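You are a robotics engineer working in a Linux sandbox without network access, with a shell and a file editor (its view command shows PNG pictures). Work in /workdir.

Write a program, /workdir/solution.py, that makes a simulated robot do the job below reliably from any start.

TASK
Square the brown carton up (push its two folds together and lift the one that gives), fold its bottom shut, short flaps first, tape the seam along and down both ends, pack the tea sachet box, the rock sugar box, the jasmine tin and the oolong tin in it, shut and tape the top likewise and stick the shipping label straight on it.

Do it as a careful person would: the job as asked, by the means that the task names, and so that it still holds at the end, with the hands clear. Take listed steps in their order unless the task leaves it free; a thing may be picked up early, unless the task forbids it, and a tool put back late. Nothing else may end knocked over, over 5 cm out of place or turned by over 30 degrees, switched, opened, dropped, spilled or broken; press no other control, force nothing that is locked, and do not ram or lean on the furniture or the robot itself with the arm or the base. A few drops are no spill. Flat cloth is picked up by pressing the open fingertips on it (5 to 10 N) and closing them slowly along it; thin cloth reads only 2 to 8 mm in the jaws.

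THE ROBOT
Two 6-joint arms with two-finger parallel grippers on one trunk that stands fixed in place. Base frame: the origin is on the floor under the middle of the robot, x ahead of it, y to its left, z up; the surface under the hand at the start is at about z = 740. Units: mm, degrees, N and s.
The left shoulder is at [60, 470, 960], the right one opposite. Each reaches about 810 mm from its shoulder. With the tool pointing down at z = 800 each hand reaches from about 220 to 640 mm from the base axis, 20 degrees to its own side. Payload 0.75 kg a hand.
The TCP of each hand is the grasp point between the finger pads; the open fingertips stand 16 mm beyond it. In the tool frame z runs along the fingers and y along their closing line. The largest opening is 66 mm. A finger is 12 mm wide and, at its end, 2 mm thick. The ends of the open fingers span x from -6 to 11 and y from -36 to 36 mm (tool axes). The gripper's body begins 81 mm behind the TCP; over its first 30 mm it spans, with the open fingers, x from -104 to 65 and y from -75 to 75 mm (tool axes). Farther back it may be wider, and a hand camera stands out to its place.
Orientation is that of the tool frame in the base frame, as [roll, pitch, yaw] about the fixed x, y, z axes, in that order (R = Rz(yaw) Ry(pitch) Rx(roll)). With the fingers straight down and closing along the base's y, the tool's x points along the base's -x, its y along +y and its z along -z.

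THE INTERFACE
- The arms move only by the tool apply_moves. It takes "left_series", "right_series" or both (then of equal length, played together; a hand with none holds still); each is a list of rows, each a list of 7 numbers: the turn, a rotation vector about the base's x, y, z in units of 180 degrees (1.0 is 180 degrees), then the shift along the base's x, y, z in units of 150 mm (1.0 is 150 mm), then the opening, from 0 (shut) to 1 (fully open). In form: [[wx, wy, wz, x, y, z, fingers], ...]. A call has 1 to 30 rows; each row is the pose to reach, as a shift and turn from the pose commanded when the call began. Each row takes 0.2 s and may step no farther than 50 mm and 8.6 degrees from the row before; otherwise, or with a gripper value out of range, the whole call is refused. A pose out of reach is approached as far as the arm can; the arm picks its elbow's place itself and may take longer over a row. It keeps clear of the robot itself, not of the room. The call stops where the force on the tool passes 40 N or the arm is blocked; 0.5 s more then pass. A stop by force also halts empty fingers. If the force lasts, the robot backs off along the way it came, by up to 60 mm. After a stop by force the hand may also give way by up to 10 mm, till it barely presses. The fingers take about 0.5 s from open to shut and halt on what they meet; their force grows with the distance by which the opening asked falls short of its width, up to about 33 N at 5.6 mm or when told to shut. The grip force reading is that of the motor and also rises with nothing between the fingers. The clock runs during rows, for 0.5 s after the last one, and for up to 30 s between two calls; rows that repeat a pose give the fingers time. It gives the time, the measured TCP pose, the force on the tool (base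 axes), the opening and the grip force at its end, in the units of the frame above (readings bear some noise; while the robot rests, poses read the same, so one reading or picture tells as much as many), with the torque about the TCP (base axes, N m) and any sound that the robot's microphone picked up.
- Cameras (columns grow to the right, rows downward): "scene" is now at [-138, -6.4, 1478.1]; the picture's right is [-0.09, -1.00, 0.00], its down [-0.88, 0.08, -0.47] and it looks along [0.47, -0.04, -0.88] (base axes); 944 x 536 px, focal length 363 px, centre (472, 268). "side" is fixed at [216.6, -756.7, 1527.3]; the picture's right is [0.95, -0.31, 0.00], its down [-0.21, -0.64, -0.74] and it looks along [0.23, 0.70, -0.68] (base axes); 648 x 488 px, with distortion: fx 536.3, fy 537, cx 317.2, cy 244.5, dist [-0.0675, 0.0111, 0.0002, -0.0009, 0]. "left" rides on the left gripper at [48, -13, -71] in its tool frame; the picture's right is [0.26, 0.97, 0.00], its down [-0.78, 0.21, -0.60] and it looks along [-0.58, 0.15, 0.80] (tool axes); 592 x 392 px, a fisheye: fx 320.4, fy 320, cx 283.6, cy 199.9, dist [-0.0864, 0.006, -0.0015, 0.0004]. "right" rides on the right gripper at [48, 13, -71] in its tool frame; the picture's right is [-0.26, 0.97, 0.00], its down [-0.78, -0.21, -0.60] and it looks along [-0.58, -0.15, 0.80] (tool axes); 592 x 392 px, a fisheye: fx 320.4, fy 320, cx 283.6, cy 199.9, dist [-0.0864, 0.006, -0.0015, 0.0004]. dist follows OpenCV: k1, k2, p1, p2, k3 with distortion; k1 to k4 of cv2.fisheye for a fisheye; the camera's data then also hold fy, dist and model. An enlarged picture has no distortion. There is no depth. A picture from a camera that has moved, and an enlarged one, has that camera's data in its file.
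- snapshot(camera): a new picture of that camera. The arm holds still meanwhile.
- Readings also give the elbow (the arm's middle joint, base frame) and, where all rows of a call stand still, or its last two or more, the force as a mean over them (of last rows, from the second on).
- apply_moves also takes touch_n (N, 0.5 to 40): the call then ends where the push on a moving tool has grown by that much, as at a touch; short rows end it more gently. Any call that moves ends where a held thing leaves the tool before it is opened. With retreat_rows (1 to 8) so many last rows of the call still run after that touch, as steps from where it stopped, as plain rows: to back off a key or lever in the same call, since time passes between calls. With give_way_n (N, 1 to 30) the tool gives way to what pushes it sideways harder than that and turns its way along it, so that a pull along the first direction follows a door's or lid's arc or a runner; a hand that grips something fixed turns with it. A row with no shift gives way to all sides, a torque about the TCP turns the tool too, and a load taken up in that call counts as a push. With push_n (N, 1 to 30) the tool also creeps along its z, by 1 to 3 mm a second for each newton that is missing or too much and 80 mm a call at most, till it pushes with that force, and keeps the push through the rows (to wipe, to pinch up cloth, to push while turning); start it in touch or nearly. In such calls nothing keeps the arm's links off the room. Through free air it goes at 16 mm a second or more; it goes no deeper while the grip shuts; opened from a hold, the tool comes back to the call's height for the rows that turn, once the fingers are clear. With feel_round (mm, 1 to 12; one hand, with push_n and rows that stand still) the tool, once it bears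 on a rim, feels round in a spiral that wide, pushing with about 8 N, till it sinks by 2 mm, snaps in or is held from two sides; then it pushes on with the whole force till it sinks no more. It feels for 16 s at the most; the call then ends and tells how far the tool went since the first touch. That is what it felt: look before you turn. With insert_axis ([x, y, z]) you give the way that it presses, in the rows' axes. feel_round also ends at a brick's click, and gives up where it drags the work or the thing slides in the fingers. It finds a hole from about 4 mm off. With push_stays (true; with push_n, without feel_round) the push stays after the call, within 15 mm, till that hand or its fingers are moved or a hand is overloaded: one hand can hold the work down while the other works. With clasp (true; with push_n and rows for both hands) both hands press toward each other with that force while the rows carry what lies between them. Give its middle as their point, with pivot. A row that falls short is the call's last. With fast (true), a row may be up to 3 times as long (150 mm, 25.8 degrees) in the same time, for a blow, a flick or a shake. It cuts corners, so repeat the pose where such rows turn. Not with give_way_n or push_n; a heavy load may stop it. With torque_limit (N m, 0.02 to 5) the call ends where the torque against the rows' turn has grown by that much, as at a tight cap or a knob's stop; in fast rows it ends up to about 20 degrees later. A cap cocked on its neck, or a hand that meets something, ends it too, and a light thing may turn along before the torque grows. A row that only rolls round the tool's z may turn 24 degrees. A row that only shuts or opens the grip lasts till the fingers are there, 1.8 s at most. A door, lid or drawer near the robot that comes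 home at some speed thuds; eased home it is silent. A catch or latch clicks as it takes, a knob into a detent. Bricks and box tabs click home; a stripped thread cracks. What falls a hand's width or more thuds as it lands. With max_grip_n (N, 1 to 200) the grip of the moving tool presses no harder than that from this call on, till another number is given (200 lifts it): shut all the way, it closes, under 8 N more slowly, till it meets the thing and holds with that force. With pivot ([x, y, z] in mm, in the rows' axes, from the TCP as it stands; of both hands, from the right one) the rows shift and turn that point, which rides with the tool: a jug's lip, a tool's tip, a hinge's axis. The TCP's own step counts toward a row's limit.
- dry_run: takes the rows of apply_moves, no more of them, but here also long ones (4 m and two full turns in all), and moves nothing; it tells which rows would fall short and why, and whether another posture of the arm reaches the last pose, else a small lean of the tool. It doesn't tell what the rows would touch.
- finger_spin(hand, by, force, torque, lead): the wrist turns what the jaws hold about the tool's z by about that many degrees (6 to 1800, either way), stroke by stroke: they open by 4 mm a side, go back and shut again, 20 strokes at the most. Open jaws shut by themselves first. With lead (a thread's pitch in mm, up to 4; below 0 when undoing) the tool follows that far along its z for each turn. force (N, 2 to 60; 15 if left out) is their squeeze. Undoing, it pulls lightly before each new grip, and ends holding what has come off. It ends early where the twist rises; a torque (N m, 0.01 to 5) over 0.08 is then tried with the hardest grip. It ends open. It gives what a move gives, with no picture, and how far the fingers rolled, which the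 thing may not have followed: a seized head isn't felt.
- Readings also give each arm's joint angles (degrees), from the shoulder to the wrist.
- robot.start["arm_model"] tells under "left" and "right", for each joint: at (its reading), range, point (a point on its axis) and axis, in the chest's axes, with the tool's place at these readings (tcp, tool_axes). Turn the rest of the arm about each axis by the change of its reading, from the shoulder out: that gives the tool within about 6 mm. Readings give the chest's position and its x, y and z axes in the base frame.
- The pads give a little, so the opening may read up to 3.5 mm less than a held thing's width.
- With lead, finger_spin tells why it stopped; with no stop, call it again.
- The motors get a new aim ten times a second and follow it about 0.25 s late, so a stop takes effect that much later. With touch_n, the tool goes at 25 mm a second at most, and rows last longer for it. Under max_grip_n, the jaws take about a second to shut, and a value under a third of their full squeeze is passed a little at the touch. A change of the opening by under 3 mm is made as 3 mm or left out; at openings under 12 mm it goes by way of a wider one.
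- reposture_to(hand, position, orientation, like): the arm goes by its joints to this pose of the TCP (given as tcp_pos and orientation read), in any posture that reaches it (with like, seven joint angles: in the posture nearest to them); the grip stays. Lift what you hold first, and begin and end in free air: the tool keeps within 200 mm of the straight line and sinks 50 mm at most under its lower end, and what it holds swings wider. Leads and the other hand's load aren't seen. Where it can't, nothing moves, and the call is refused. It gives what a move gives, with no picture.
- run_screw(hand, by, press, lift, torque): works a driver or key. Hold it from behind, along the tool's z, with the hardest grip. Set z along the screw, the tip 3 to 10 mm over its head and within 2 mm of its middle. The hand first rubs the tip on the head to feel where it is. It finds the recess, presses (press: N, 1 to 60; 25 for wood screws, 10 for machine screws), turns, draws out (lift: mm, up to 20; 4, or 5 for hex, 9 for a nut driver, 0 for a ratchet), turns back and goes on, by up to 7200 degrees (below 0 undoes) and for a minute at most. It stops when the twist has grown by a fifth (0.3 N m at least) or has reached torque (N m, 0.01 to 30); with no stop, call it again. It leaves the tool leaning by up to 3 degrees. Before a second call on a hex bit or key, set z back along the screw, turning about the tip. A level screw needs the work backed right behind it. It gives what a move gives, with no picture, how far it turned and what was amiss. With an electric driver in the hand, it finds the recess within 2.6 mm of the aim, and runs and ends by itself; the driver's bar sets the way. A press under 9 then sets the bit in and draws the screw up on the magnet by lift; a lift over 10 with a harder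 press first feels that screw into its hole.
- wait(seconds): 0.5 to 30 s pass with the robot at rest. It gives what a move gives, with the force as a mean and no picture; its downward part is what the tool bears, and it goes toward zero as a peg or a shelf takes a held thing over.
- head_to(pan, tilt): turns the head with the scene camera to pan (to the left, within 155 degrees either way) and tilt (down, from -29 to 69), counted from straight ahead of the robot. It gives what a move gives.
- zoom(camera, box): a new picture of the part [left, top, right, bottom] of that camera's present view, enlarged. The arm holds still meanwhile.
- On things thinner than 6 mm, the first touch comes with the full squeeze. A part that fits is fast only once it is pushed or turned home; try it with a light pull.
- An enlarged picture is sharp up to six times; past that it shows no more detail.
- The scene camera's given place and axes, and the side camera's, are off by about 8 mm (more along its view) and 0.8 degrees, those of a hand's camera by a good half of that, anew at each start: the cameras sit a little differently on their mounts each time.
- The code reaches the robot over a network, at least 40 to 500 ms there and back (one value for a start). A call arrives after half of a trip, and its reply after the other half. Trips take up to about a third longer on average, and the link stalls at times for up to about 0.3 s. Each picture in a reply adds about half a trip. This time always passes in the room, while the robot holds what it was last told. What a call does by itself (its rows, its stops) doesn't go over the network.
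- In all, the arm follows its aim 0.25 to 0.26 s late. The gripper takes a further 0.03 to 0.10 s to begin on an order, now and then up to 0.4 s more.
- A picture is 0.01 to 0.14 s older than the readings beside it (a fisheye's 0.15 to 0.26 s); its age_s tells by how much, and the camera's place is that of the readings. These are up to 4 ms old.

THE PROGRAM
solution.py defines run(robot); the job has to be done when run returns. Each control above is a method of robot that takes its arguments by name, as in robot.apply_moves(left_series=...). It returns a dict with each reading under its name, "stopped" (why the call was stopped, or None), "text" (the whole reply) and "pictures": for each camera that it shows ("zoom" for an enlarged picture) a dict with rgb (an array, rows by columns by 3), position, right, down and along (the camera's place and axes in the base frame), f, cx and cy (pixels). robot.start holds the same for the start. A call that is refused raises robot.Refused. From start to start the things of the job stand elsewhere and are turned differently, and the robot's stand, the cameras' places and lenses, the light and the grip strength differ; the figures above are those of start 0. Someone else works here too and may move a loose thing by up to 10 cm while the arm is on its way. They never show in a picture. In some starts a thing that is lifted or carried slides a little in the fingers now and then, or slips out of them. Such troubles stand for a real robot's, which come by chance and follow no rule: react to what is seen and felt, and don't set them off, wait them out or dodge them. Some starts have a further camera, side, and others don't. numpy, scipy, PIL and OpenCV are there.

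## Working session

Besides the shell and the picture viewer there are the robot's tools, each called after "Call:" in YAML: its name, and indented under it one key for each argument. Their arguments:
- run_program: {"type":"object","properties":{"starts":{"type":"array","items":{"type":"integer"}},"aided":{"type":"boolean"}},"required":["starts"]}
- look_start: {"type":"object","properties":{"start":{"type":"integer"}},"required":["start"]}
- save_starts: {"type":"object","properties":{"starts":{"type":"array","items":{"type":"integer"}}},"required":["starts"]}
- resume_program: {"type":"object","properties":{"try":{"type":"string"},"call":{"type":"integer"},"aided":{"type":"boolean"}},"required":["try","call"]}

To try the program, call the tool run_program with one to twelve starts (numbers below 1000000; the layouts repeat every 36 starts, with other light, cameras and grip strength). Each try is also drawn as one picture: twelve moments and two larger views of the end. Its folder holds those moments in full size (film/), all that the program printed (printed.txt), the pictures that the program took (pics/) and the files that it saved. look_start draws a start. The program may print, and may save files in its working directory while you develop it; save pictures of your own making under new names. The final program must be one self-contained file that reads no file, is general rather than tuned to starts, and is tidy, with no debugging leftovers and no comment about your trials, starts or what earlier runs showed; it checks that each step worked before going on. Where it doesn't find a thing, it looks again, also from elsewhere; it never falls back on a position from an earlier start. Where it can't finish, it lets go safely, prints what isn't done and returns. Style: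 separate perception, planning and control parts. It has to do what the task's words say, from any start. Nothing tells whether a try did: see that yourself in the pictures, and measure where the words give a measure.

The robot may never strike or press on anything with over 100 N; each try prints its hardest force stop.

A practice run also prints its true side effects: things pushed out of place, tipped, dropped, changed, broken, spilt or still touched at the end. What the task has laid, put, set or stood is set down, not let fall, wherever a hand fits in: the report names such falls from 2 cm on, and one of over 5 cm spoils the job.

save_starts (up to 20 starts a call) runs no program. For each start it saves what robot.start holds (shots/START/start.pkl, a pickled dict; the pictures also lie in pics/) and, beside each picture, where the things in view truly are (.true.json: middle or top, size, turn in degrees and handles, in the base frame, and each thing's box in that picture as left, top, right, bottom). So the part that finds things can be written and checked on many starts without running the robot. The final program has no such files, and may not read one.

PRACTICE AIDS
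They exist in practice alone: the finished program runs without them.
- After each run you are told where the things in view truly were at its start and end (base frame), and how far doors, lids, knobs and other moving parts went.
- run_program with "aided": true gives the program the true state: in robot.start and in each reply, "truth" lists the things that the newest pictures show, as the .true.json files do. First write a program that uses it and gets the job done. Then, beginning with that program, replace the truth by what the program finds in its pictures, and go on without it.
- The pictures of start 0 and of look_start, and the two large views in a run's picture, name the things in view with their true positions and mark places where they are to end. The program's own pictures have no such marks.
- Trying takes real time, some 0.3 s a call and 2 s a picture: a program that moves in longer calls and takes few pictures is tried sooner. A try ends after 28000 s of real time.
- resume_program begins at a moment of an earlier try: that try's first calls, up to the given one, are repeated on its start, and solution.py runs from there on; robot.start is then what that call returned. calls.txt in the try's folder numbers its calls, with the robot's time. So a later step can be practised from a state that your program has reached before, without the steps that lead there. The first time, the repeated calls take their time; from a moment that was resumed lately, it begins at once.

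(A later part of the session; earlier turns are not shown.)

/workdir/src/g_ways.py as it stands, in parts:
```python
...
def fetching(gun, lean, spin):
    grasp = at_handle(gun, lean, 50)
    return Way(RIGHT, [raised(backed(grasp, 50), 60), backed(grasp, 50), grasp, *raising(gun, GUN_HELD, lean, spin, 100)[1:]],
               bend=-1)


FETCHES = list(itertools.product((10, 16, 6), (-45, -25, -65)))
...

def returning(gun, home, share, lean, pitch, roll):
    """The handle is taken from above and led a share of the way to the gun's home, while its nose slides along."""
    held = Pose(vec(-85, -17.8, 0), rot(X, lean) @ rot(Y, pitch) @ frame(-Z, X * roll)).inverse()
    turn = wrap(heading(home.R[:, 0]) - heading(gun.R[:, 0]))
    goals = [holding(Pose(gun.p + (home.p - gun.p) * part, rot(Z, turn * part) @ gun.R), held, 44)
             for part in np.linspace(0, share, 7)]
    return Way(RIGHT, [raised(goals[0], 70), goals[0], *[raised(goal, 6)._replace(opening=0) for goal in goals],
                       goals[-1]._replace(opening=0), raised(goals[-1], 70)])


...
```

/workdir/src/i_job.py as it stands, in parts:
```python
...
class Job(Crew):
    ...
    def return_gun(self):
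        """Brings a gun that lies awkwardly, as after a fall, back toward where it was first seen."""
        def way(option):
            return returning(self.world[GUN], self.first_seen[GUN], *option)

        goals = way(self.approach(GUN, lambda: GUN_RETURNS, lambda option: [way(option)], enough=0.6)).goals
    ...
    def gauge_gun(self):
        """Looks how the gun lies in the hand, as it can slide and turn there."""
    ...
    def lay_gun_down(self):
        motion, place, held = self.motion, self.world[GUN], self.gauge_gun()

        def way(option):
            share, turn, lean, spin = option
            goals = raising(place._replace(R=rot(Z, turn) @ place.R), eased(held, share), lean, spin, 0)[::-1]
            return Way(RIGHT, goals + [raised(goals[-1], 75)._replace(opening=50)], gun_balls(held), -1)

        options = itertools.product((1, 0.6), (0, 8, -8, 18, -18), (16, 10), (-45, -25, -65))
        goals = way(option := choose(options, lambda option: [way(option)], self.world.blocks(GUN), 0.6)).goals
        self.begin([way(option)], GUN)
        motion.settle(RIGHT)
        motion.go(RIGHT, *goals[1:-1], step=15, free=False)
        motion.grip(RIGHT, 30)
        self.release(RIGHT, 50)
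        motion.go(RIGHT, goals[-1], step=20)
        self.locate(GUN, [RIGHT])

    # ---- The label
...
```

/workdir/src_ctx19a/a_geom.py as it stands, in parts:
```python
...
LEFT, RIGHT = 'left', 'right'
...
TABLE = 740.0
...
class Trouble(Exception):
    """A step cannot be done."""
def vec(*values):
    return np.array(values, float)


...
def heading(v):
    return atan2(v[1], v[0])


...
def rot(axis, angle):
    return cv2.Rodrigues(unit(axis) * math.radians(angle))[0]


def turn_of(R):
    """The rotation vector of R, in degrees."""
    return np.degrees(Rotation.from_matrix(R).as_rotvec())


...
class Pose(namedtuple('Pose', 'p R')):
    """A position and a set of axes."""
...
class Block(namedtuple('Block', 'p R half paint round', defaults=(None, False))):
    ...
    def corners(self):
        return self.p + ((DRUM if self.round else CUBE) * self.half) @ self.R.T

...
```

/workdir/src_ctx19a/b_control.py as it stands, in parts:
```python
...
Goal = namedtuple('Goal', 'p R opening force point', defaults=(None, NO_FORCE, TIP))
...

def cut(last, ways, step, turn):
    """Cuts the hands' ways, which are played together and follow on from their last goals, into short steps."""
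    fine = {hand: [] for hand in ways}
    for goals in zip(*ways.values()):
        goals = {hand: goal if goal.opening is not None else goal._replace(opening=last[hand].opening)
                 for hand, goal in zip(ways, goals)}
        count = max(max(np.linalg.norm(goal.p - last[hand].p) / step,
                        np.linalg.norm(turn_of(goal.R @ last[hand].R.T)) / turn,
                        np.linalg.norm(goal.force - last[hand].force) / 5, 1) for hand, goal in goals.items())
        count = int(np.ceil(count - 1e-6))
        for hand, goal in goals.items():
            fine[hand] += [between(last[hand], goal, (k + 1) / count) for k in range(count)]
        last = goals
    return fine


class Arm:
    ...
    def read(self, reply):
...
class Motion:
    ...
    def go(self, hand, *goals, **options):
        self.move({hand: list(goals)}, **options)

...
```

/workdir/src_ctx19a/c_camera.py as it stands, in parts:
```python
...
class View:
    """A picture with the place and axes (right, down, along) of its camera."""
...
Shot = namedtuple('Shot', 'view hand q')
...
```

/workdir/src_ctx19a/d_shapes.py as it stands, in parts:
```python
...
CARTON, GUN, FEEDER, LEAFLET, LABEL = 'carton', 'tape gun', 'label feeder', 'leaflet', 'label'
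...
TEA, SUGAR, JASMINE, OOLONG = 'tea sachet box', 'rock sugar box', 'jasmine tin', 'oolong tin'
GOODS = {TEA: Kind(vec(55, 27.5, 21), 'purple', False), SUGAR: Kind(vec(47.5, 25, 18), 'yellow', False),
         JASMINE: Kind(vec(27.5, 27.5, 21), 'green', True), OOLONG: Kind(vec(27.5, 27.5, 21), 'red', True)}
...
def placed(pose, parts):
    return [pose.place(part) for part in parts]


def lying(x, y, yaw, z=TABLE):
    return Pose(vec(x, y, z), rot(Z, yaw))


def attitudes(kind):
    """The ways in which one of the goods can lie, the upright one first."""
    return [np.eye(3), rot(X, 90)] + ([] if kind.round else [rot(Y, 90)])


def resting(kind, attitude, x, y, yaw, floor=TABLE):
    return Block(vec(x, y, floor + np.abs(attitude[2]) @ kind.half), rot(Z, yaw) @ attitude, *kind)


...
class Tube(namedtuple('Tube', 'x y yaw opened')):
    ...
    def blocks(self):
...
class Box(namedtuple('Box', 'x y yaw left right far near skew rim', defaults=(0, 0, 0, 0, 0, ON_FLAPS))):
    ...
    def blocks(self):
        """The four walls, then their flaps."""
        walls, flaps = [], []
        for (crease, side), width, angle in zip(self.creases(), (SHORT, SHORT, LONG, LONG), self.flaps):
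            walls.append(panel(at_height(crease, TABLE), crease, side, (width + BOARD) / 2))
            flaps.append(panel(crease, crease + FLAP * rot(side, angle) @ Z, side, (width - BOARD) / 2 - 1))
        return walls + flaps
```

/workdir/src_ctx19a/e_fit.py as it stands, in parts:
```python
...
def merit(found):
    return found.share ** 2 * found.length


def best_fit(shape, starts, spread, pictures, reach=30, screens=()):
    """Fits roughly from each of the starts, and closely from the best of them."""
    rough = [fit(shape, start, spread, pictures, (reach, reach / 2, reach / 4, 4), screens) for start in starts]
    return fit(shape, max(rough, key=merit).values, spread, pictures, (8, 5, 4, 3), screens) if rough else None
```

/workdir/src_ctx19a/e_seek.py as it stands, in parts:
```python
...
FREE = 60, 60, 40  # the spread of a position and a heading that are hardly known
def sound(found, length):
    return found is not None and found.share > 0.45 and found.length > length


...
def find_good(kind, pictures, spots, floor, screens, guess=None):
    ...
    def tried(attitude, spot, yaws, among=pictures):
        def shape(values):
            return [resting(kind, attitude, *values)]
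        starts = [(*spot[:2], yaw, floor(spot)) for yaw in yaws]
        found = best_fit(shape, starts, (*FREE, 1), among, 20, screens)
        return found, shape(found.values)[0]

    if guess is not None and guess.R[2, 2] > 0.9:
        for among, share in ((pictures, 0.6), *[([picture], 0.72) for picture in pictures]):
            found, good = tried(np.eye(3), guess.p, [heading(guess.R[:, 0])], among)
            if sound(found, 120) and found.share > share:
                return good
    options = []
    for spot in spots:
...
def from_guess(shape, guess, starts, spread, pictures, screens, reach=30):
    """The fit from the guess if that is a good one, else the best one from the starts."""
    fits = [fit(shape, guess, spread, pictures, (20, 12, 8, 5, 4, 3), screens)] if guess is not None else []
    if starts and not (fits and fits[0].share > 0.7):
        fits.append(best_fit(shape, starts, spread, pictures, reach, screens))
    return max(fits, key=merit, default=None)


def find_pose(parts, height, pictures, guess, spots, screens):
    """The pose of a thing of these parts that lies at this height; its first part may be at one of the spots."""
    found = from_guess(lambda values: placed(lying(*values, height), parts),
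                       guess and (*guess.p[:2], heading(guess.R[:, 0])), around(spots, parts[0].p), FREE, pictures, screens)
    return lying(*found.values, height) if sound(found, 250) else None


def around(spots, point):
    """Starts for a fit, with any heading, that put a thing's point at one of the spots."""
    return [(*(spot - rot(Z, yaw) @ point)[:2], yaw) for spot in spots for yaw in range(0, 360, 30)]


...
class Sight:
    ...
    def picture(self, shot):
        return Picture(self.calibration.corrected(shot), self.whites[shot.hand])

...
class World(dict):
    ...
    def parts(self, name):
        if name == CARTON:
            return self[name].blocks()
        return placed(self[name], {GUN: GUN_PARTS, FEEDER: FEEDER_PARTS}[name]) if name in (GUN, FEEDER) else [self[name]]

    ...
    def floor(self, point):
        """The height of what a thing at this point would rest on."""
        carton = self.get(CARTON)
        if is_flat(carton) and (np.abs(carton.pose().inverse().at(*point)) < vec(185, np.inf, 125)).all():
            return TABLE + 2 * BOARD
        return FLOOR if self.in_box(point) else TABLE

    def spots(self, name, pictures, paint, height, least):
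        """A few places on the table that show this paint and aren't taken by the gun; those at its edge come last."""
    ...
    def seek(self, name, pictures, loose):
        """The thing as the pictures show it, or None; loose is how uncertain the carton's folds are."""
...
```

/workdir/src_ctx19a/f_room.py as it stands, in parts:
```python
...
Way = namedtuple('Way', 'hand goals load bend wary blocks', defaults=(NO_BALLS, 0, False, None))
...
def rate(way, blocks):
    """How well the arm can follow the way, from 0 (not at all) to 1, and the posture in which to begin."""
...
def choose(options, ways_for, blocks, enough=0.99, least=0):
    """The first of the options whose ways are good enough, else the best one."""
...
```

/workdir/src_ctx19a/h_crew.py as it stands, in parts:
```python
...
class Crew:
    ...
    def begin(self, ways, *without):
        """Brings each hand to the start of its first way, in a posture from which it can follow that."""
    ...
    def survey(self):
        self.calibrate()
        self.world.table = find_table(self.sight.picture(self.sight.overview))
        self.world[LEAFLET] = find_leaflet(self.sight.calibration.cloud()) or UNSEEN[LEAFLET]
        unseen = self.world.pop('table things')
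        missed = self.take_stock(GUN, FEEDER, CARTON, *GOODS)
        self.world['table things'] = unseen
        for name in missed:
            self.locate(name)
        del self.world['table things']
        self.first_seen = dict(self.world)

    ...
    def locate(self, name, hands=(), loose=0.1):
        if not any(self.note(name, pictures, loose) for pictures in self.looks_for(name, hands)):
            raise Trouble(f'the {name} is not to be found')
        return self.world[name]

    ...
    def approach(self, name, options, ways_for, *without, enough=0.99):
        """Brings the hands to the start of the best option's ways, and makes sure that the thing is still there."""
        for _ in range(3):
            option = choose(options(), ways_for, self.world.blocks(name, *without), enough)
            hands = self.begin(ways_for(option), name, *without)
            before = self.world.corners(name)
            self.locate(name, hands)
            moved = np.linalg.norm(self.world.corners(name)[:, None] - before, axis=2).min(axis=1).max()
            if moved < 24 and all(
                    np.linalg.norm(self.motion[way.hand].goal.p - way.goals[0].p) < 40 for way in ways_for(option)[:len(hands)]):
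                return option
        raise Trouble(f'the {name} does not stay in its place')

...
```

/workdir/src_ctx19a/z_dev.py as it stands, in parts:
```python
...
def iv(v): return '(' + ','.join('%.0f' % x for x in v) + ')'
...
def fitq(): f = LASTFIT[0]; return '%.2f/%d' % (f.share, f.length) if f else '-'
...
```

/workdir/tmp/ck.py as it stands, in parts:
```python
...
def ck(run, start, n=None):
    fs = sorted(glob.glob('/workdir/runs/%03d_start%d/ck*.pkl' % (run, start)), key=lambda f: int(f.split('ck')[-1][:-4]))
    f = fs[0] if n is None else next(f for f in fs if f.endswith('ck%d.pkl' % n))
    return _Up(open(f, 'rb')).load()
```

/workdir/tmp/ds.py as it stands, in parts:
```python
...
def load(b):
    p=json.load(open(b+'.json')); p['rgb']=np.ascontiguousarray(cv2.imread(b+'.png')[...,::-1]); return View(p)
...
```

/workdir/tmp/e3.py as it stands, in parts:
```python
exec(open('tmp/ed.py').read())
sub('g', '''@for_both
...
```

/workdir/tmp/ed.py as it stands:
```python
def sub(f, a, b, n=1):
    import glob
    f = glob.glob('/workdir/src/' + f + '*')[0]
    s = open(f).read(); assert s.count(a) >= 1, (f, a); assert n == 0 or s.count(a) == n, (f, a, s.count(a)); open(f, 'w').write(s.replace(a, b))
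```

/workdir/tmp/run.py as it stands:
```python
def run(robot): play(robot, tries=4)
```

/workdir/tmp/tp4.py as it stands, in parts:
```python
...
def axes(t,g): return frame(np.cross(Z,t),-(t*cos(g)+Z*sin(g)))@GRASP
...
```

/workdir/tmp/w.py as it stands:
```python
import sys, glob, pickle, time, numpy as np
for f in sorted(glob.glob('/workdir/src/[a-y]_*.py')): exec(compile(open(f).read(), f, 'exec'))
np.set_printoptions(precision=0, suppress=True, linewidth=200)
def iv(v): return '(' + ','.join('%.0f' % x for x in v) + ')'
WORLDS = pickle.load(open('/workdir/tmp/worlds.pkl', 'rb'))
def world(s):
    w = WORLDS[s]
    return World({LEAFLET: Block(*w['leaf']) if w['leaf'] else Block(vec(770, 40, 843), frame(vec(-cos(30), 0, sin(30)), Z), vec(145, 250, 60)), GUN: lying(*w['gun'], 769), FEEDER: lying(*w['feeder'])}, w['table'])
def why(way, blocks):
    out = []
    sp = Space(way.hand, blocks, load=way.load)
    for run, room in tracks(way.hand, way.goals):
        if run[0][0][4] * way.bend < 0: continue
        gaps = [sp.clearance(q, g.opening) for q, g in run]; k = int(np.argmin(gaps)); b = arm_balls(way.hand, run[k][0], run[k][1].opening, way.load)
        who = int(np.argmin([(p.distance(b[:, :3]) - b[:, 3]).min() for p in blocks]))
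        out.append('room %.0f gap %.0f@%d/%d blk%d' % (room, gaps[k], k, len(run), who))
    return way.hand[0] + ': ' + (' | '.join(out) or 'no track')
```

View /workdir/tmp/m.png

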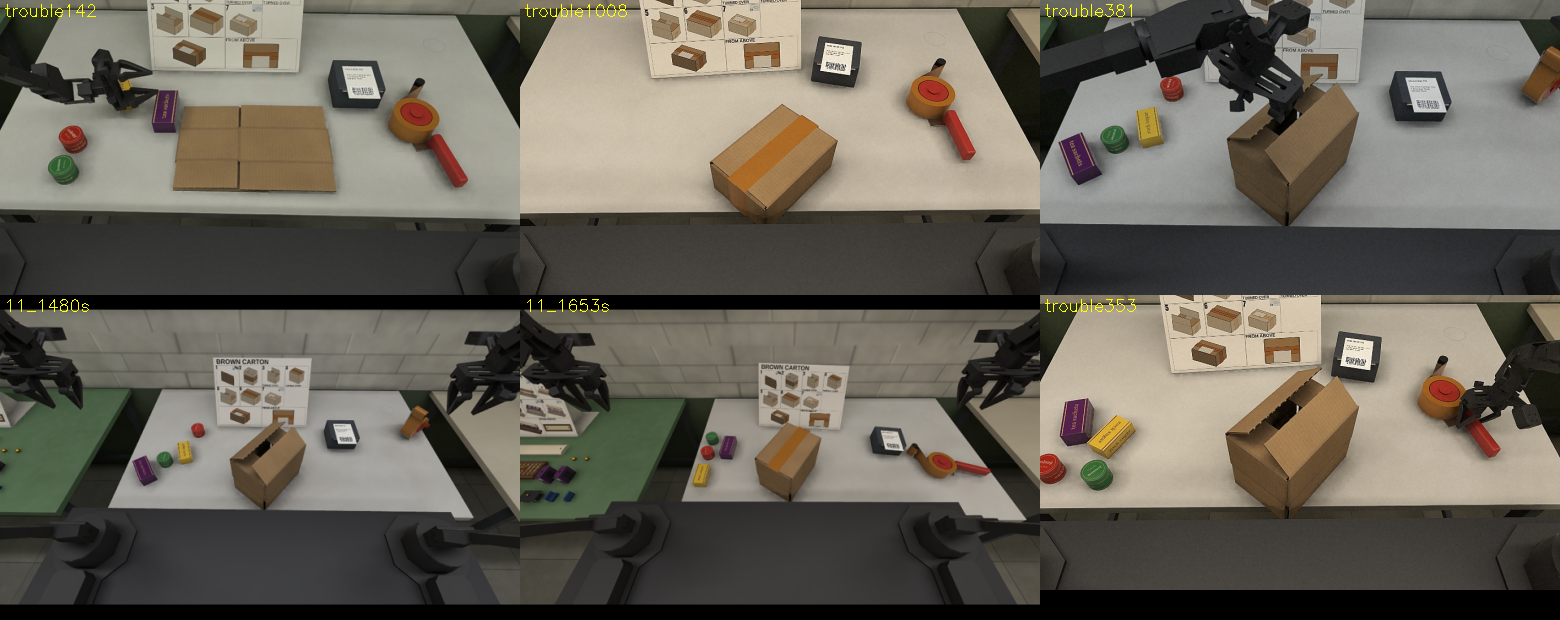

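```bash
cd /workdir && cat tmp/wk.py; grep -E "see tape gun|lay|gauge" runs/112_start110/log.txt | cut -c1-110 | head -22; ls runs/112_start130/pics | grep png | tail -30 | tr '\n' ' '; grep -n "^class View" -A22 src/c_camera.py; grep -n "def corrected" -A14 src/c_camera.py; grep -n "FEEDER_PARTS =" -A5 src/d_shapes.py; tail -5 src/e_seek.py
```

```text
exec(open('/workdir/tmp/ck.py').read())
exec(open('/workdir/tmp/w.py').read().split("\n",2)[2])
  [82] see tape gun (374,-710,769) 0.83/295 n3 err(-31,27,0) y21 t0
  [85] see tape gun (363,-707,769) 0.83/290 n3 err(-3,16,0) y39 t0
  [106] see tape gun (364,-707,769) 0.82/290 n3 err(-3,16,0) y39 t0
  [129] see tape gun (360,-706,769) 0.83/295 n3 err(-0,15,0) y44 t0
  [154] see tape gun (353,-701,769) 0.83/290 n3 err(8,10,0) y-33 t0
  [178] see tape gun (353,-701,769) 0.83/295 n3 err(7,11,0) y-34 t0
  [182] see tape gun (353,-701,769) 0.80/280 n3 err(8,10,0) y-33 t0
  [185] see tape gun (346,-695,769) 0.81/290 n3 err(14,4,0) y-20 t0
  [210] see tape gun (346,-693,769) 0.78/285 n3 err(15,2,0) y-18 t0
  [213] see tape gun (345,-693,769) 0.79/285 n3 err(16,2,0) y-17 t0
  [308] see tape gun (345,-692,769) 0.80/295 n3 err(15,1,0) y-16 t0
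  [403] see tape gun (339,-681,769) 0.86/485 n1 err(21,-10,0) y3 t0
  [412] see tape gun (340,-681,769) 0.65/690 n2 err(21,-9,0) y2 t0
  [424] gauge p(3,0,2) turn(-2,-1,1) 0.53/510 true roller err(-1,-16,15) turn(-2,-1,-0)
  [447] gauge p(4,-0,3) turn(-1,-3,0) 0.66/790 true roller err(-3,1,-4) turn(-1,2,-1)
  [459] gauge p(10,0,2) turn(2,-5,0) 0.66/640 true roller err(-4,-4,3) turn(-0,-1,-1)
  [491] gauge p(8,2,-1) turn(-0,-5,1) 0.72/745 true roller err(4,-4,-4) turn(1,-2,-1)
  [509] see tape gun (341,-685,769) 0.79/830 n2 err(20,-8,0) y1 t0
  [517] see tape gun (339,-683,769) 0.86/485 n1 err(21,-10,0) y2 t0
  [526] see tape gun (340,-684,769) 0.63/675 n2 err(21,-9,0) y2 t0
  [537] gauge p(3,0,2) turn(-2,-2,0) 0.55/515 true roller err(-2,-15,16) turn(-3,-1,-0)
  [560] gauge p(6,-0,4) turn(-1,-6,0) 0.64/740 true roller err(-3,3,-3) turn(-2,2,-0)
822_zoom.png 823_zoom.png 828_right.png 829_zoom.png 838_zoom.png 847_right.png 849_left.png 850_zoom.png 861_zoom.png 872_right.png 874_left.png 875_zoom.png 896_zoom.png 898_zoom.png 899_zoom.png 900_zoom.png 907_right.png 908_zoom.png 919_right.png 920_zoom.png 931_left.png 933_right.png 934_zoom.png 937_zoom.png 940_right.png 941_zoom.png 953_right.png 954_zoom.png 993_right.png 994_zoom.png 7:class View:
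8-    """A picture with the place and axes (right, down, along) of its camera."""
9-
10-    def __init__(self, picture):
11-        self.rgb = np.ascontiguousarray(picture['rgb'])
12-        self.position = vec(*picture['position'])
13-        u, _, v = np.linalg.svd(np.column_stack([picture['right'], picture['down'], picture['along']]))
14-        self.axes = u @ v
15-        self.focal = vec(picture['f'], picture.get('fy') or picture['f'])
16-        self.centre = vec(picture['cx'], picture['cy']) - 0.5
17-        self.fisheye = vec(*picture['dist']) if picture.get('model') == 'fisheye' else None
18-        self.size = vec(*self.rgb.shape[1::-1])
19-
20-    def stretch(self, angle):
21-        return 1 + sum(k * angle ** (2 * i + 2) for i, k in enumerate(self.fisheye))
22-
23-    def project(self, points):
24-        """The pixels of these points; for a point behind the camera, one far outside of the picture."""
25-        local = (np.asarray(points) - self.position) @ self.axes
26-        across, ahead = local[..., :2], local[..., 2:]
27-        if self.fisheye is None:
28-            return self.centre + self.focal * across / np.maximum(ahead, 1e-2)
29-        radius = np.linalg.norm(across, axis=-1, keepdims=True) + 1e-9
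109:    def corrected(self, shot):
110-        view = copy.copy(shot.view)
111-        view.position, view.axes = self.placed(shot, self.errors)
112-        return view
113-
114-    def add(self, shot):
115-        marks = landmarks(shot.view)
116-        for index, other in enumerate(self.shots):
117-            if np.linalg.norm(other.view.position - shot.view.position) > 40:
118-                self.pairs += [(index, len(self.shots), a, b) for a, b in zip(*shared(self.marks[index], marks))]
119-        self.shots.append(shot)
120-        self.marks.append(marks)
121-
122-    def rays(self, errors, first, second, a, b):
123-        """For each pair: where its first camera was, the way from there to its second one, and the two rays."""
22:FEEDER_PARTS = [block((-24, -59, 0), (84, 59, 73), 'dark'),
23-                Block(Z * LABEL_HEIGHT, np.eye(3), LABEL_HALF, 'white')]
24-
25-LONG, SHORT, WALL, FLAP, BOARD = 223.5, 153.5, 101.0, 75.0, 3.5
26-ON_FLAPS, UPRIGHT = TABLE + 177, TABLE + 104  # the height of the long flaps' creases
27-FLOOR = TABLE + 8
        if name == FEEDER:
            return find_pose(FEEDER_PARTS, TABLE, pictures, guess, self.spots(name, pictures, 'dark', 50, 3000), screens)
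        height = self.corners(name)[:, 2].mean() - TABLE if guess else BOARD
        spots = self.spots(name, pictures[-1:], 'card', height, 12000)[:1]
        return (find_box if isinstance(guess, Box) else find_tube)(pictures, guess, spots, screens, loose)
```

```bash
cd /workdir && cat tmp/ck.py | head -30; ls runs/112_start110/*.pkl runs/112_start130/*.pkl runs/112_start133/*.pkl | tr '\n' ' '; ls runs/112_start130/pics | grep png | sort -n | awk -F_ '$1>1215 && $1<1300' | tr '\n' ' '; ls runs/112_start130/pics | grep png | sort -n | tail -60 | head -30 | tr '\n' ' '; cat > tmp/t20.py <<'E'
exec(open('tmp/wk.py').read())
import time
J=ck(112,110,399)[0]; W=J.world; g0=J.first_seen[GUN]; print(iv(g0.p),heading(g0.R[:,0]), iv(W[GUN].p), heading(W[GUN].R[:,0]))
b=W.blocks(GUN); h=heading(W[GUN].R[:,0])-19
for x,y in ((340,-683),(340,-640),(370,-650),(400,-640),(420,-560)):
  t0=time.time(); print(x,y,[ (t,round(max(float(rate(fetching(lying(x,y,h+t,769),*o),b)[0]) for o in FETCHES[:4]),2)) for t in (-40,-20,0,20,40)], time.time()-t0)
E
OMP_NUM_THREADS=1 timeout 100 python3 tmp/t20.py
```

```text
import sys, glob, pickle, time, numpy as np
for f in sorted(glob.glob('/workdir/src/[a-z]_*.py')): exec(compile(open(f).read(), f, 'exec'))
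def ck(run, start, n=None):
    fs = sorted(glob.glob('/workdir/runs/%03d_start%d/ck*.pkl' % (run, start)), key=lambda f: int(f.split('ck')[-1][:-4]))
    f = fs[0] if n is None else next(f for f in fs if f.endswith('ck%d.pkl' % n))
    return _Up(open(f, 'rb')).load()
runs/112_start110/ck210.pkl runs/112_start110/ck303.pkl runs/112_start110/ck343.pkl runs/112_start110/ck399.pkl runs/112_start110/ck82.pkl runs/112_start130/ck128.pkl runs/112_start130/ck215.pkl runs/112_start130/ck254.pkl runs/112_start130/ck311.pkl runs/112_start130/ck516.pkl runs/112_start130/ck573.pkl runs/112_start130/ck626.pkl runs/112_start130/ck760.pkl runs/112_start130/ck82.pkl runs/112_start130/ck832.pkl runs/112_start130/ck957.pkl runs/112_start133/ck83.pkl 1217_right.png 1218_zoom.png 1223_zoom.png 1224_zoom.png 1225_zoom.png 1232_right.png 1233_zoom.png 1238_zoom.png 1239_zoom.png 1240_zoom.png 1241_zoom.png 1067_right.png 1068_zoom.png 1073_zoom.png 1074_zoom.png 1075_zoom.png 1076_zoom.png 1084_zoom.png 1085_zoom.png 1092_right.png 1093_zoom.png 1098_zoom.png 1099_zoom.png 1100_zoom.png 1107_right.png 1108_zoom.png 1113_zoom.png 1114_zoom.png 1115_zoom.png 1122_right.png 1123_zoom.png 1128_zoom.png 1129_zoom.png 1130_zoom.png 1131_zoom.png 1139_zoom.png 1140_zoom.png 1147_right.png 1148_zoom.png 1153_zoom.png 1154_zoom.png (374,-710,769) 70.6986732492692 (345,-692,769) 19.92685331103435
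340 -683 [(-40, 1.0), (-20, 0.52), (0, 0.0), (20, 0.0), (40, 0.0)] 0.5037949085235596
340 -640 [(-40, 1.0), (-20, 0.75), (0, 0.12), (20, 0.0), (40, 0.0)] 0.5998752117156982
370 -650 [(-40, 1.0), (-20, 1.0), (0, 0.14), (20, 0.0), (40, 0.0)] 0.6937377452850342
400 -640 [(-40, 1.0), (-20, 1.0), (0, 0.21), (20, 0.0), (40, 0.0)] 0.5395545959472656
420 -560 [(-40, 0.71), (-20, 1.0), (0, 0.87), (20, 0.07), (40, 0.0)] 0.8810210227966309
```

```bash
cd /workdir && cat > tmp/e19.py <<'E'
exec(open('tmp/ed.py').read())
sub('g', """def returning(gun, home, share""", """def handy(gun, blocks):
    \"\"\"The gun's pose, turned and shifted as little as it takes to make it easy to fetch.\"\"\"
    poses = [Pose(gun.p + Y * by, rot(Z, turn) @ gun.R) for by in (0, 30) for turn in (0, -12, 12, -22, 22)]
    return choose(itertools.product(poses, FETCHES), lambda option: [fetching(option[0], *option[1])], blocks, 0.45, -1)[0]


def returning(gun, home, share""")
sub('i', """        def way(option):
            return returning(self.world[GUN], self.first_seen[GUN], *option)
""", """        home = handy(self.first_seen[GUN], self.world.blocks(GUN))

        def way(option):
            return returning(self.world[GUN], home, *option)
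""")
sub('i', "motion, place, held = self.motion, self.world[GUN], self.gauge_gun()", "motion, place, held = self.motion, handy(self.world[GUN], self.world.blocks(GUN)), self.gauge_gun()")
sub('i', """        motion.go(RIGHT, goals[-1], step=20)
        self.locate(GUN, [RIGHT])""", """        motion.go(RIGHT, goals[-1], step=20)
        self.world[GUN] = place
        self.locate(GUN, [RIGHT])""")
sub('h', """        for name in missed:
            self.locate(name)
""", """        for name in dict.fromkeys((*missed, GUN)):
            self.locate(name)
""")
s=open('src/h_crew.py').read()
a=s.index('        for _ in range(3):\n            option = choose(options()'); b=s.index("        raise Trouble(f'the {name} does not stay")
s=s[:a]+'''        stays = False
        for _ in range(4):
            option = choose(options(), ways_for, self.world.blocks(name, *without), enough)
            hands = self.begin(ways_for(option), name, *without)
            if stays:
                return option
            before, begun = self.world.corners(name), [self.motion[hand].goal for hand in hands]
            self.locate(name, hands)
            stays = np.linalg.norm(self.world.corners(name)[:, None] - before, axis=2).min(axis=1).max() < 24
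            if stays and all(is_close(self.motion[way.hand].goal, way.goals[0]) for way in ways_for(option)[:len(hands)]):
                return option
            stays = stays and not all(is_close(self.motion[hand].goal, goal) for hand, goal in zip(hands, begun))
'''+s[b:]
open('src/h_crew.py','w').write(s)
sub('b', "def cut(last, ways, step, turn):", '''def is_close(a, b):
    return np.linalg.norm(a.p - b.p) < 40 and np.linalg.norm(turn_of(a.R @ b.R.T)) < 20


def cut(last, ways, step, turn):''')
E
python3 tmp/e19.py; grep -n "^def choose" -A22 src/f_room.py; grep -n "def placed" -A12 src/c_camera.py; cat runs/112_start130/pics/1092_right.json | head -40; python3 mont.py 3 600 runs/112_start130/pics/1092_right.png runs/112_start130/pics/1093_zoom.png runs/112_start133/pics/184_zoom.png
```

```text
145:def choose(options, ways_for, blocks, enough=0.99, least=0):
146-    """The first of the options whose ways are good enough, else the best one."""
147-    best, chosen = least, None
148-    for option in options:
149-        score = rate_all(ways_for(option), blocks, best)
150-        if score > best:
151-            best, chosen = score, option
152-        if best >= enough:
153-            break
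154-    if best == least:
155-        raise Unreachable('there is no room for the arms')
156-    return chosen
100:    def placed(self, shot, errors):
101-        """Where the camera truly was."""
102-        mount = errors[self.MOUNTS[shot.hand]]
103-        if shot.hand is None:
104-            return shot.view.position + mount[:3], turned_by(mount[3:]) @ shot.view.axes
105-        p0, R0 = arm_chain(shot.hand, shot.q)[2:]
106-        p, R = arm_chain(shot.hand, shot.q + errors[self.JOINTS[shot.hand]])[2:]
107-        return p + R @ (R0.T @ (shot.view.position - p0) + mount[:3]), R @ turned_by(mount[3:]) @ R0.T @ shot.view.axes
108-
109-    def corrected(self, shot):
110-        view = copy.copy(shot.view)
111-        view.position, view.axes = self.placed(shot, self.errors)
112-        return view
{"position": [512.2, -110.7, 921.1], "right": [0.3738, -0.341, 0.8626], "down": [-0.7643, -0.6401, 0.0782], "along": [0.5255, -0.6885, -0.4999], "f": 320.4, "cx": 283.6, "cy": 199.9, "fy": 320.0, "dist": [-0.0864, 0.006, -0.0015, 0.0004], "model": "fisheye", "age_s": 0.239}
```

View /workdir/tmp/m.png

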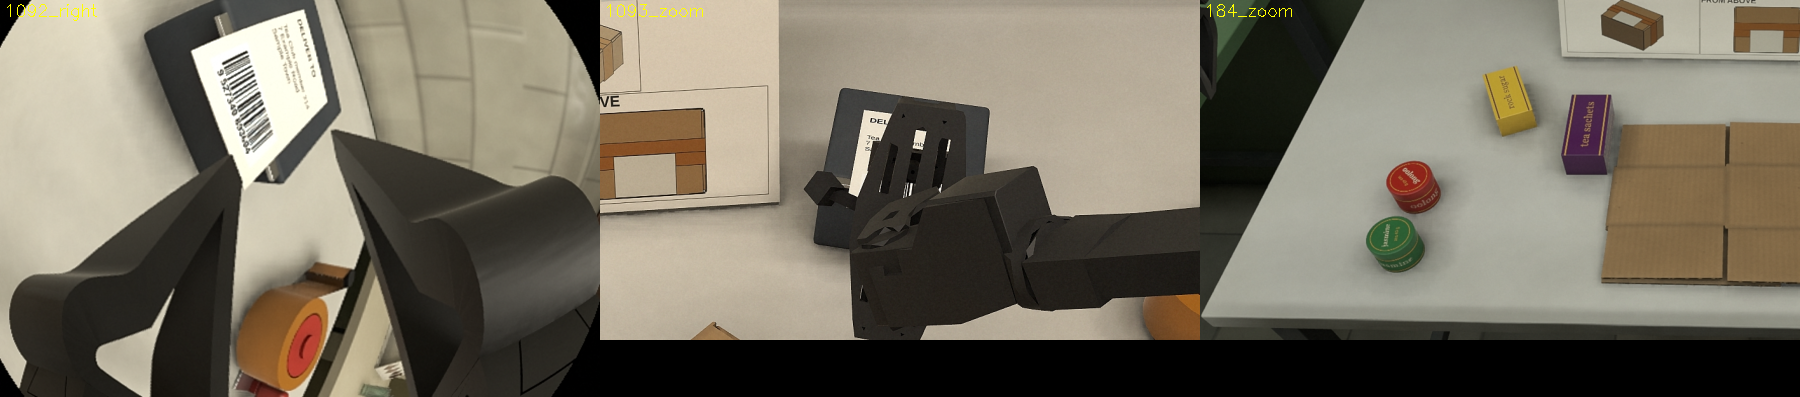

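```bash
cd /workdir && cat > tmp/e19.py <<'E'
exec(open('tmp/ed.py').read())
s=open('src/e_seek.py').read()
a=s.index("    found = from_guess(lambda values: placed(lying(*values, height), parts),"); b=s.index("def around(")
s=s[:a]+'''    def shape(values):
        return placed(lying(*values, height), parts)

    start = guess and (*guess.p[:2], heading(guess.R[:, 0]))
    found = from_guess(shape, start, around(spots, parts[0].p), FREE, pictures, screens)
    if start and not sound(found, 250):  # a hand may hide it from one of the cameras
        fits = [from_guess(shape, start, [], FREE, [picture], screens) for picture in pictures]
        found = max((each for each in fits if each.share > 0.6), key=merit, default=None)
    return lying(*found.values, height) if sound(found, 250) else None


'''+s[b:]
open('src/e_seek.py','w').write(s)
E
python3 tmp/e19.py; cat > tmp/t21.py <<'E'
exec(open('tmp/wk.py').read())
def pic(J,run,name,q0=None):
    d=json.load(open('runs/%s/pics/%s.json'%(run,name))); d['rgb']=cv2.imread('runs/%s/pics/%s.png'%(run,name))[...,::-1]
    v=View(d); hand=name.split('_')[1]
    if hand=='zoom': return J.sight.picture(Shot(v,None,None))
    A=np.column_stack([(-0.26,0.97,0),(-0.78,-0.21,-0.6),(-0.58,-0.15,0.8)]); u,_,w=np.linalg.svd(A); R=v.axes@(u@w).T; p=v.position-R@vec(48,13,-71)
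    q=rate(Way(hand,[Goal(p,R,30)]*2),[])[1]
    return J.sight.picture(Shot(v,hand,q))
J=ck(112,133,83)[0]; W=J.world
P=[pic(J,'112_start133','%d_zoom'%n) for n in (184,185,186)]
g=W[TEA]; print(iv(g.p),g.R.round(1),g.half,W.floor(g.p), W[CARTON])
kind=GOODS[TEA]
sp=W.spots(TEA,P,kind.paint,25,400); print(sp,[W.floor(s) for s in sp])
for rank,att in enumerate(attitudes(kind)):
    shape=lambda v:[resting(kind,att,*v)]
    f=best_fit(shape,[(*sp[0][:2],y,W.floor(sp[0])) for y in range(0,180,30)],(*FREE,1),P,20,W.blocks(TEA)); print(rank,f.values,f.share,f.length,merit(f))
shape=lambda v:[resting(kind,np.eye(3),*v)]
for among in (P,*[[p] for p in P]):
    f=best_fit(shape,[(*g.p[:2],heading(g.R[:,0]),TABLE)],(*FREE,1),among,20,W.blocks(TEA)); print('guess',f.values,f.share,f.length)
J=ck(112,130,957)[0]; W=J.world
P=[pic(J,'112_start130',n) for n in ('1092_right','1093_zoom')]
print(iv(W[FEEDER].p),heading(W[FEEDER].R[:,0])); r=W.seek(FEEDER,P,0.1); print(r and (iv(r.p),heading(r.R[:,0])),fitq())
E
OMP_NUM_THREADS=1 timeout 100 python3 tmp/t21.py; grep -n "def attitudes" -A6 src/d_shapes.py; grep -n "^GOODS" -A4 src/d_shapes.py
```

```text
(519,196,761) [[ 1. -0.  0.]
 [ 0.  1.  0.]
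 [ 0.  0.  1.]] [55. 28. 21.] 740.0 Tube(x=np.float64(428.5933876167195), y=np.float64(48.62117399379263), yaw=np.float64(0.985909791299563), opened=1.0)
[array([513., 198., 765.])] [740.0]
0 [517. 195.   2. 740.] 0.5316455696202531 420 118.71174491267423
1 [520. 198.   2. 740.] 0.61875 495 189.51152343750002
2 [486. 194.  -2. 740.] 0.40625 325 53.6376953125
guess [517. 195.   2. 740.] 0.6455696202531646 510
guess [517. 195.   2. 740.] 0.6075949367088608 240
guess [519. 196.   1. 740.] 0.0 0
guess [516. 195.   2. 740.] 0.5443037974683544 215
43:def attitudes(kind):
44-    """The ways in which one of the goods can lie, the upright one first."""
45-    return [np.eye(3), rot(X, 90)] + ([] if kind.round else [rot(Y, 90)])
46-
47-
48-def resting(kind, attitude, x, y, yaw, floor=TABLE):
49-    return Block(vec(x, y, floor + np.abs(attitude[2]) @ kind.half), rot(Z, yaw) @ attitude, *kind)
10:GOODS = {TEA: Kind(vec(55, 27.5, 21), 'purple', False), SUGAR: Kind(vec(47.5, 25, 18), 'yellow', False),
11-         JASMINE: Kind(vec(27.5, 27.5, 21), 'green', True), OOLONG: Kind(vec(27.5, 27.5, 21), 'red', True)}
12-
13-# The tape gun lies on its side, with x toward its nose and z up.
14-GUN_HEIGHT = 29.0
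Traceback (most recent call last):
  File "/workdir/tmp/t21.py", line 21, in <module>
    P=[pic(J,'112_start130',n) for n in ('1092_right','1093_zoom')]
       ~~~^^^^^^^^^^^^^^^^^^^^
  File "/workdir/tmp/t21.py", line 7, in pic
    q=rate(Way(hand,[Goal(p,R,30)]*2),[])[1]
      ~~~~^^^^^^^^^^^^^^^^^^^^^^^^^^^^^^^
  File "/workdir/src/f_room.py", line 125, in rate
    space, best = Space(way.hand, (way.blocks or blocks) + [OWN_ROOM] * way.wary, load=way.load), (0, None)
                  ~~~~~^^^^^^^^^^^^^^^^^^^^^^^^^^^^^^^^^^^^^^^^^^^^^^^^^^^^^^^^^^^^^^^^^^^^^^^^^
  File "/workdir/src/f_room.py", line 43, in __init__
    self.hand, self.blocks, self.other, self.load = hand, stacked(blocks), other, load
                                                          ~~~~~~~^^^^^^^^
  File "/workdir/src/a_geom.py", line 155, in stacked
    p, R, half, _, round = map(np.array, zip(*blocks))
    ^^^^^^^^^^^^^^^^^^^^
ValueError: not enough values to unpack (expected 5, got 0)
```

```bash
cd /workdir && ls src && wc -l src/*.py && grep -n "def find_good" -A70 src/e_seek.py
```

```text
a_geom.py
b_control.py
c_camera.py
d_shapes.py
e_fit.py
e_seek.py
f_room.py
g_ways.py
h_crew.py
i_job.py
z_dev.py
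   202 src/a_geom.py
   279 src/b_control.py
   155 src/c_camera.py
   144 src/d_shapes.py
   154 src/e_fit.py
   275 src/e_seek.py
   156 src/f_room.py
   651 src/g_ways.py
   172 src/h_crew.py
   756 src/i_job.py
   174 src/z_dev.py
  3118 total
43:def find_good(kind, pictures, spots, floor, screens, guess=None):
44-    """One of the goods, near its guessed place or else at one of the spots; floor(point) is what it may rest on."""
45-    def tried(attitude, spot, yaws, among=pictures):
46-        def shape(values):
47-            return [resting(kind, attitude, *values)]
48-        starts = [(*spot[:2], yaw, floor(spot)) for yaw in yaws]
49-        found = best_fit(shape, starts, (*FREE, 1), among, 20, screens)
50-        return found, shape(found.values)[0]
51-
52-    if guess is not None and guess.R[2, 2] > 0.9:
53-        for among, share in ((pictures, 0.6), *[([picture], 0.72) for picture in pictures]):
54-            found, good = tried(np.eye(3), guess.p, [heading(guess.R[:, 0])], among)
55-            if sound(found, 120) and found.share > share:
56-                return good
57-    options = []
58-    for spot in spots:
59-        for rank, attitude in enumerate(attitudes(kind)):
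60-            found, good = tried(attitude, spot, [0] if kind.round and not rank else range(0, 180, 30))
61-            if sound(found, 70):
62-                options.append((merit(found) * (0.65 if rank else 1), good))
63-    return max(options, key=lambda option: option[0])[1] if options else None
64-
65-
66-def from_guess(shape, guess, starts, spread, pictures, screens, reach=30):
67-    """The fit from the guess if that is a good one, else the best one from the starts."""
68-    fits = [fit(shape, guess, spread, pictures, (20, 12, 8, 5, 4, 3), screens)] if guess is not None else []
69-    if starts and not (fits and fits[0].share > 0.7):
70-        fits.append(best_fit(shape, starts, spread, pictures, reach, screens))
71-    return max(fits, key=merit, default=None)
72-
73-
74-def find_pose(parts, height, pictures, guess, spots, screens):
75-    """The pose of a thing of these parts that lies at this height; its first part may be at one of the spots."""
76-    def shape(values):
77-        return placed(lying(*values, height), parts)
78-
79-    start = guess and (*guess.p[:2], heading(guess.R[:, 0]))
80-    found = from_guess(shape, start, around(spots, parts[0].p), FREE, pictures, screens)
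81-    if start and not sound(found, 250):  # a hand may hide it from one of the cameras
82-        fits = [from_guess(shape, start, [], FREE, [picture], screens) for picture in pictures]
83-        found = max((each for each in fits if each.share > 0.6), key=merit, default=None)
84-    return lying(*found.values, height) if sound(found, 250) else None
85-
86-
87-def around(spots, point):
88-    """Starts for a fit, with any heading, that put a thing's point at one of the spots."""
89-    return [(*(spot - rot(Z, yaw) @ point)[:2], yaw) for spot in spots for yaw in range(0, 360, 30)]
90-
91-
92-def find_tube(pictures, guess, spots, screens, loose):
93-    """The lying carton; loose is how uncertain its opening is."""
94-    if guess is None:
95-        starts = [(*start, FLAT) for start in around(spots, vec(0, -75, 0))]
96-    else:
97-        openings = [guess.opened] if loose < 12 else [FLAT, 20, 45, 65, 85]
98-        starts = [(*place, guess.yaw, opened) for opened in openings
99-                  for place in [guess[:2]] + [(spot + guess.left * 75 * cos(opened))[:2] for spot in spots]]
100-    found = from_guess(lambda values: Tube(*values).blocks(), guess, starts, (*FREE, loose), pictures, screens, 40)
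101-    if found is not None and found.values[3] < 12:
102-        found = fit(lambda values: Tube(*values, FLAT).blocks(), found.values[:3], FREE, pictures, (12, 6, 4, 3), screens)
103-    return Tube(*[*found.values, FLAT][:4]) if sound(found, 400) else None
104-
105-
106-def flap_evidence(box, side, pictures, screens):
107-    """How well the outline of one flap matches the pictures."""
108-    blocks, total = box.blocks(), 0
109-    for picture in pictures:
110-        line = outline(blocks, picture.view.position, screens, only=4 + side)
111-        if line is not None and len(line.part):
112-            _, clear, in_view = edges_near(line, blocks, picture, 4)
113-            total += np.sum((clear - 0.45) * in_view * (line.own[:, 0] > -0.8))
```

```bash
cd /workdir && cat bld.sh && cat go.sh && diff -r src_ctx19a src | head -400
```

```text
#!/bin/bash
# usage: bld.sh [exp/file.py] -> solution.py from src/[a-y]_*.py (+ dev harness + experiment)
if [ -n "$1" ]; then cat src/[a-y]_*.py src/z_dev.py "$@" > solution.py; else cat src/[a-y]_*.py > solution.py; fi; python3 -m py_compile solution.py
#!/bin/bash
# usage: go.sh "args of play"  -> dev solution.py
echo "def run(robot): play(robot, $1)" > tmp/run.py; ./bld.sh tmp/run.py
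diff -r src_ctx19a/b_control.py src/b_control.py
43a44,47
> def is_close(a, b):
>     return np.linalg.norm(a.p - b.p) < 40 and np.linalg.norm(turn_of(a.R @ b.R.T)) < 20
> 
> 
diff -r src_ctx19a/e_seek.py src/e_seek.py
76,77c76,83
<     found = from_guess(lambda values: placed(lying(*values, height), parts),
<                        guess and (*guess.p[:2], heading(guess.R[:, 0])), around(spots, parts[0].p), FREE, pictures, screens)
---
>     def shape(values):
>         return placed(lying(*values, height), parts)
> 
>     start = guess and (*guess.p[:2], heading(guess.R[:, 0]))
>     found = from_guess(shape, start, around(spots, parts[0].p), FREE, pictures, screens)
>     if start and not sound(found, 250):  # a hand may hide it from one of the cameras
>         fits = [from_guess(shape, start, [], FREE, [picture], screens) for picture in pictures]
>         found = max((each for each in fits if each.share > 0.6), key=merit, default=None)
diff -r src_ctx19a/g_ways.py src/g_ways.py
494a495,500
> def handy(gun, blocks):
>     """The gun's pose, turned and shifted as little as it takes to make it easy to fetch."""
>     poses = [Pose(gun.p + Y * by, rot(Z, turn) @ gun.R) for by in (0, 30) for turn in (0, -12, 12, -22, 22)]
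>     return choose(itertools.product(poses, FETCHES), lambda option: [fetching(option[0], *option[1])], blocks, 0.45, -1)[0]
> 
> 
527c533
< OFF_EDGE = (120, 19, 48), (134, 12, 35), (137, -2, 22), (135, -12, 22)
---
> OFF_EDGE = (120, 19, 48), (134, 12, 35), (137, -4, 22), (135, -18, 22)
552c558
<     return [(AT_END, up, np.interp(box.rim + up, (780, 826, 860), (36, 22, 14))) for up in (-10, -12, -23, -36, -48)]
---
>     return [(AT_END, up, np.interp(box.rim + up, (780, 826, 860), (36, 22, 14))) for up in (-15, -18, -27, -38, -48)]
diff -r src_ctx19a/h_crew.py src/h_crew.py
82c82
<         for name in missed:
---
>         for name in dict.fromkeys((*missed, GUN)):
139c139,140
<         for _ in range(3):
---
>         stays = False
>         for _ in range(4):
142c143,145
<             before = self.world.corners(name)
---
>             if stays:
>                 return option
>             before, begun = self.world.corners(name), [self.motion[hand].goal for hand in hands]
144,146c147,148
<             moved = np.linalg.norm(self.world.corners(name)[:, None] - before, axis=2).min(axis=1).max()
<             if moved < 24 and all(
<                     np.linalg.norm(self.motion[way.hand].goal.p - way.goals[0].p) < 40 for way in ways_for(option)[:len(hands)]):
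---
>             stays = np.linalg.norm(self.world.corners(name)[:, None] - before, axis=2).min(axis=1).max() < 24
>             if stays and all(is_close(self.motion[way.hand].goal, way.goals[0]) for way in ways_for(option)[:len(hands)]):
147a150
>             stays = stays and not all(is_close(self.motion[hand].goal, goal) for hand, goal in zip(hands, begun))
diff -r src_ctx19a/i_job.py src/i_job.py
514a515,516
>         home = handy(self.first_seen[GUN], self.world.blocks(GUN))
> 
516c518
<             return returning(self.world[GUN], self.first_seen[GUN], *option)
---
>             return returning(self.world[GUN], home, *option)
619d620
<         self.roll(OFF_EDGE[-1:], NO_FORCE, 0)
658c659
<         motion, place, held = self.motion, self.world[GUN], self.gauge_gun()
---
>         motion, place, held = self.motion, handy(self.world[GUN], self.world.blocks(GUN)), self.gauge_gun()
672a674
>         self.world[GUN] = place
```

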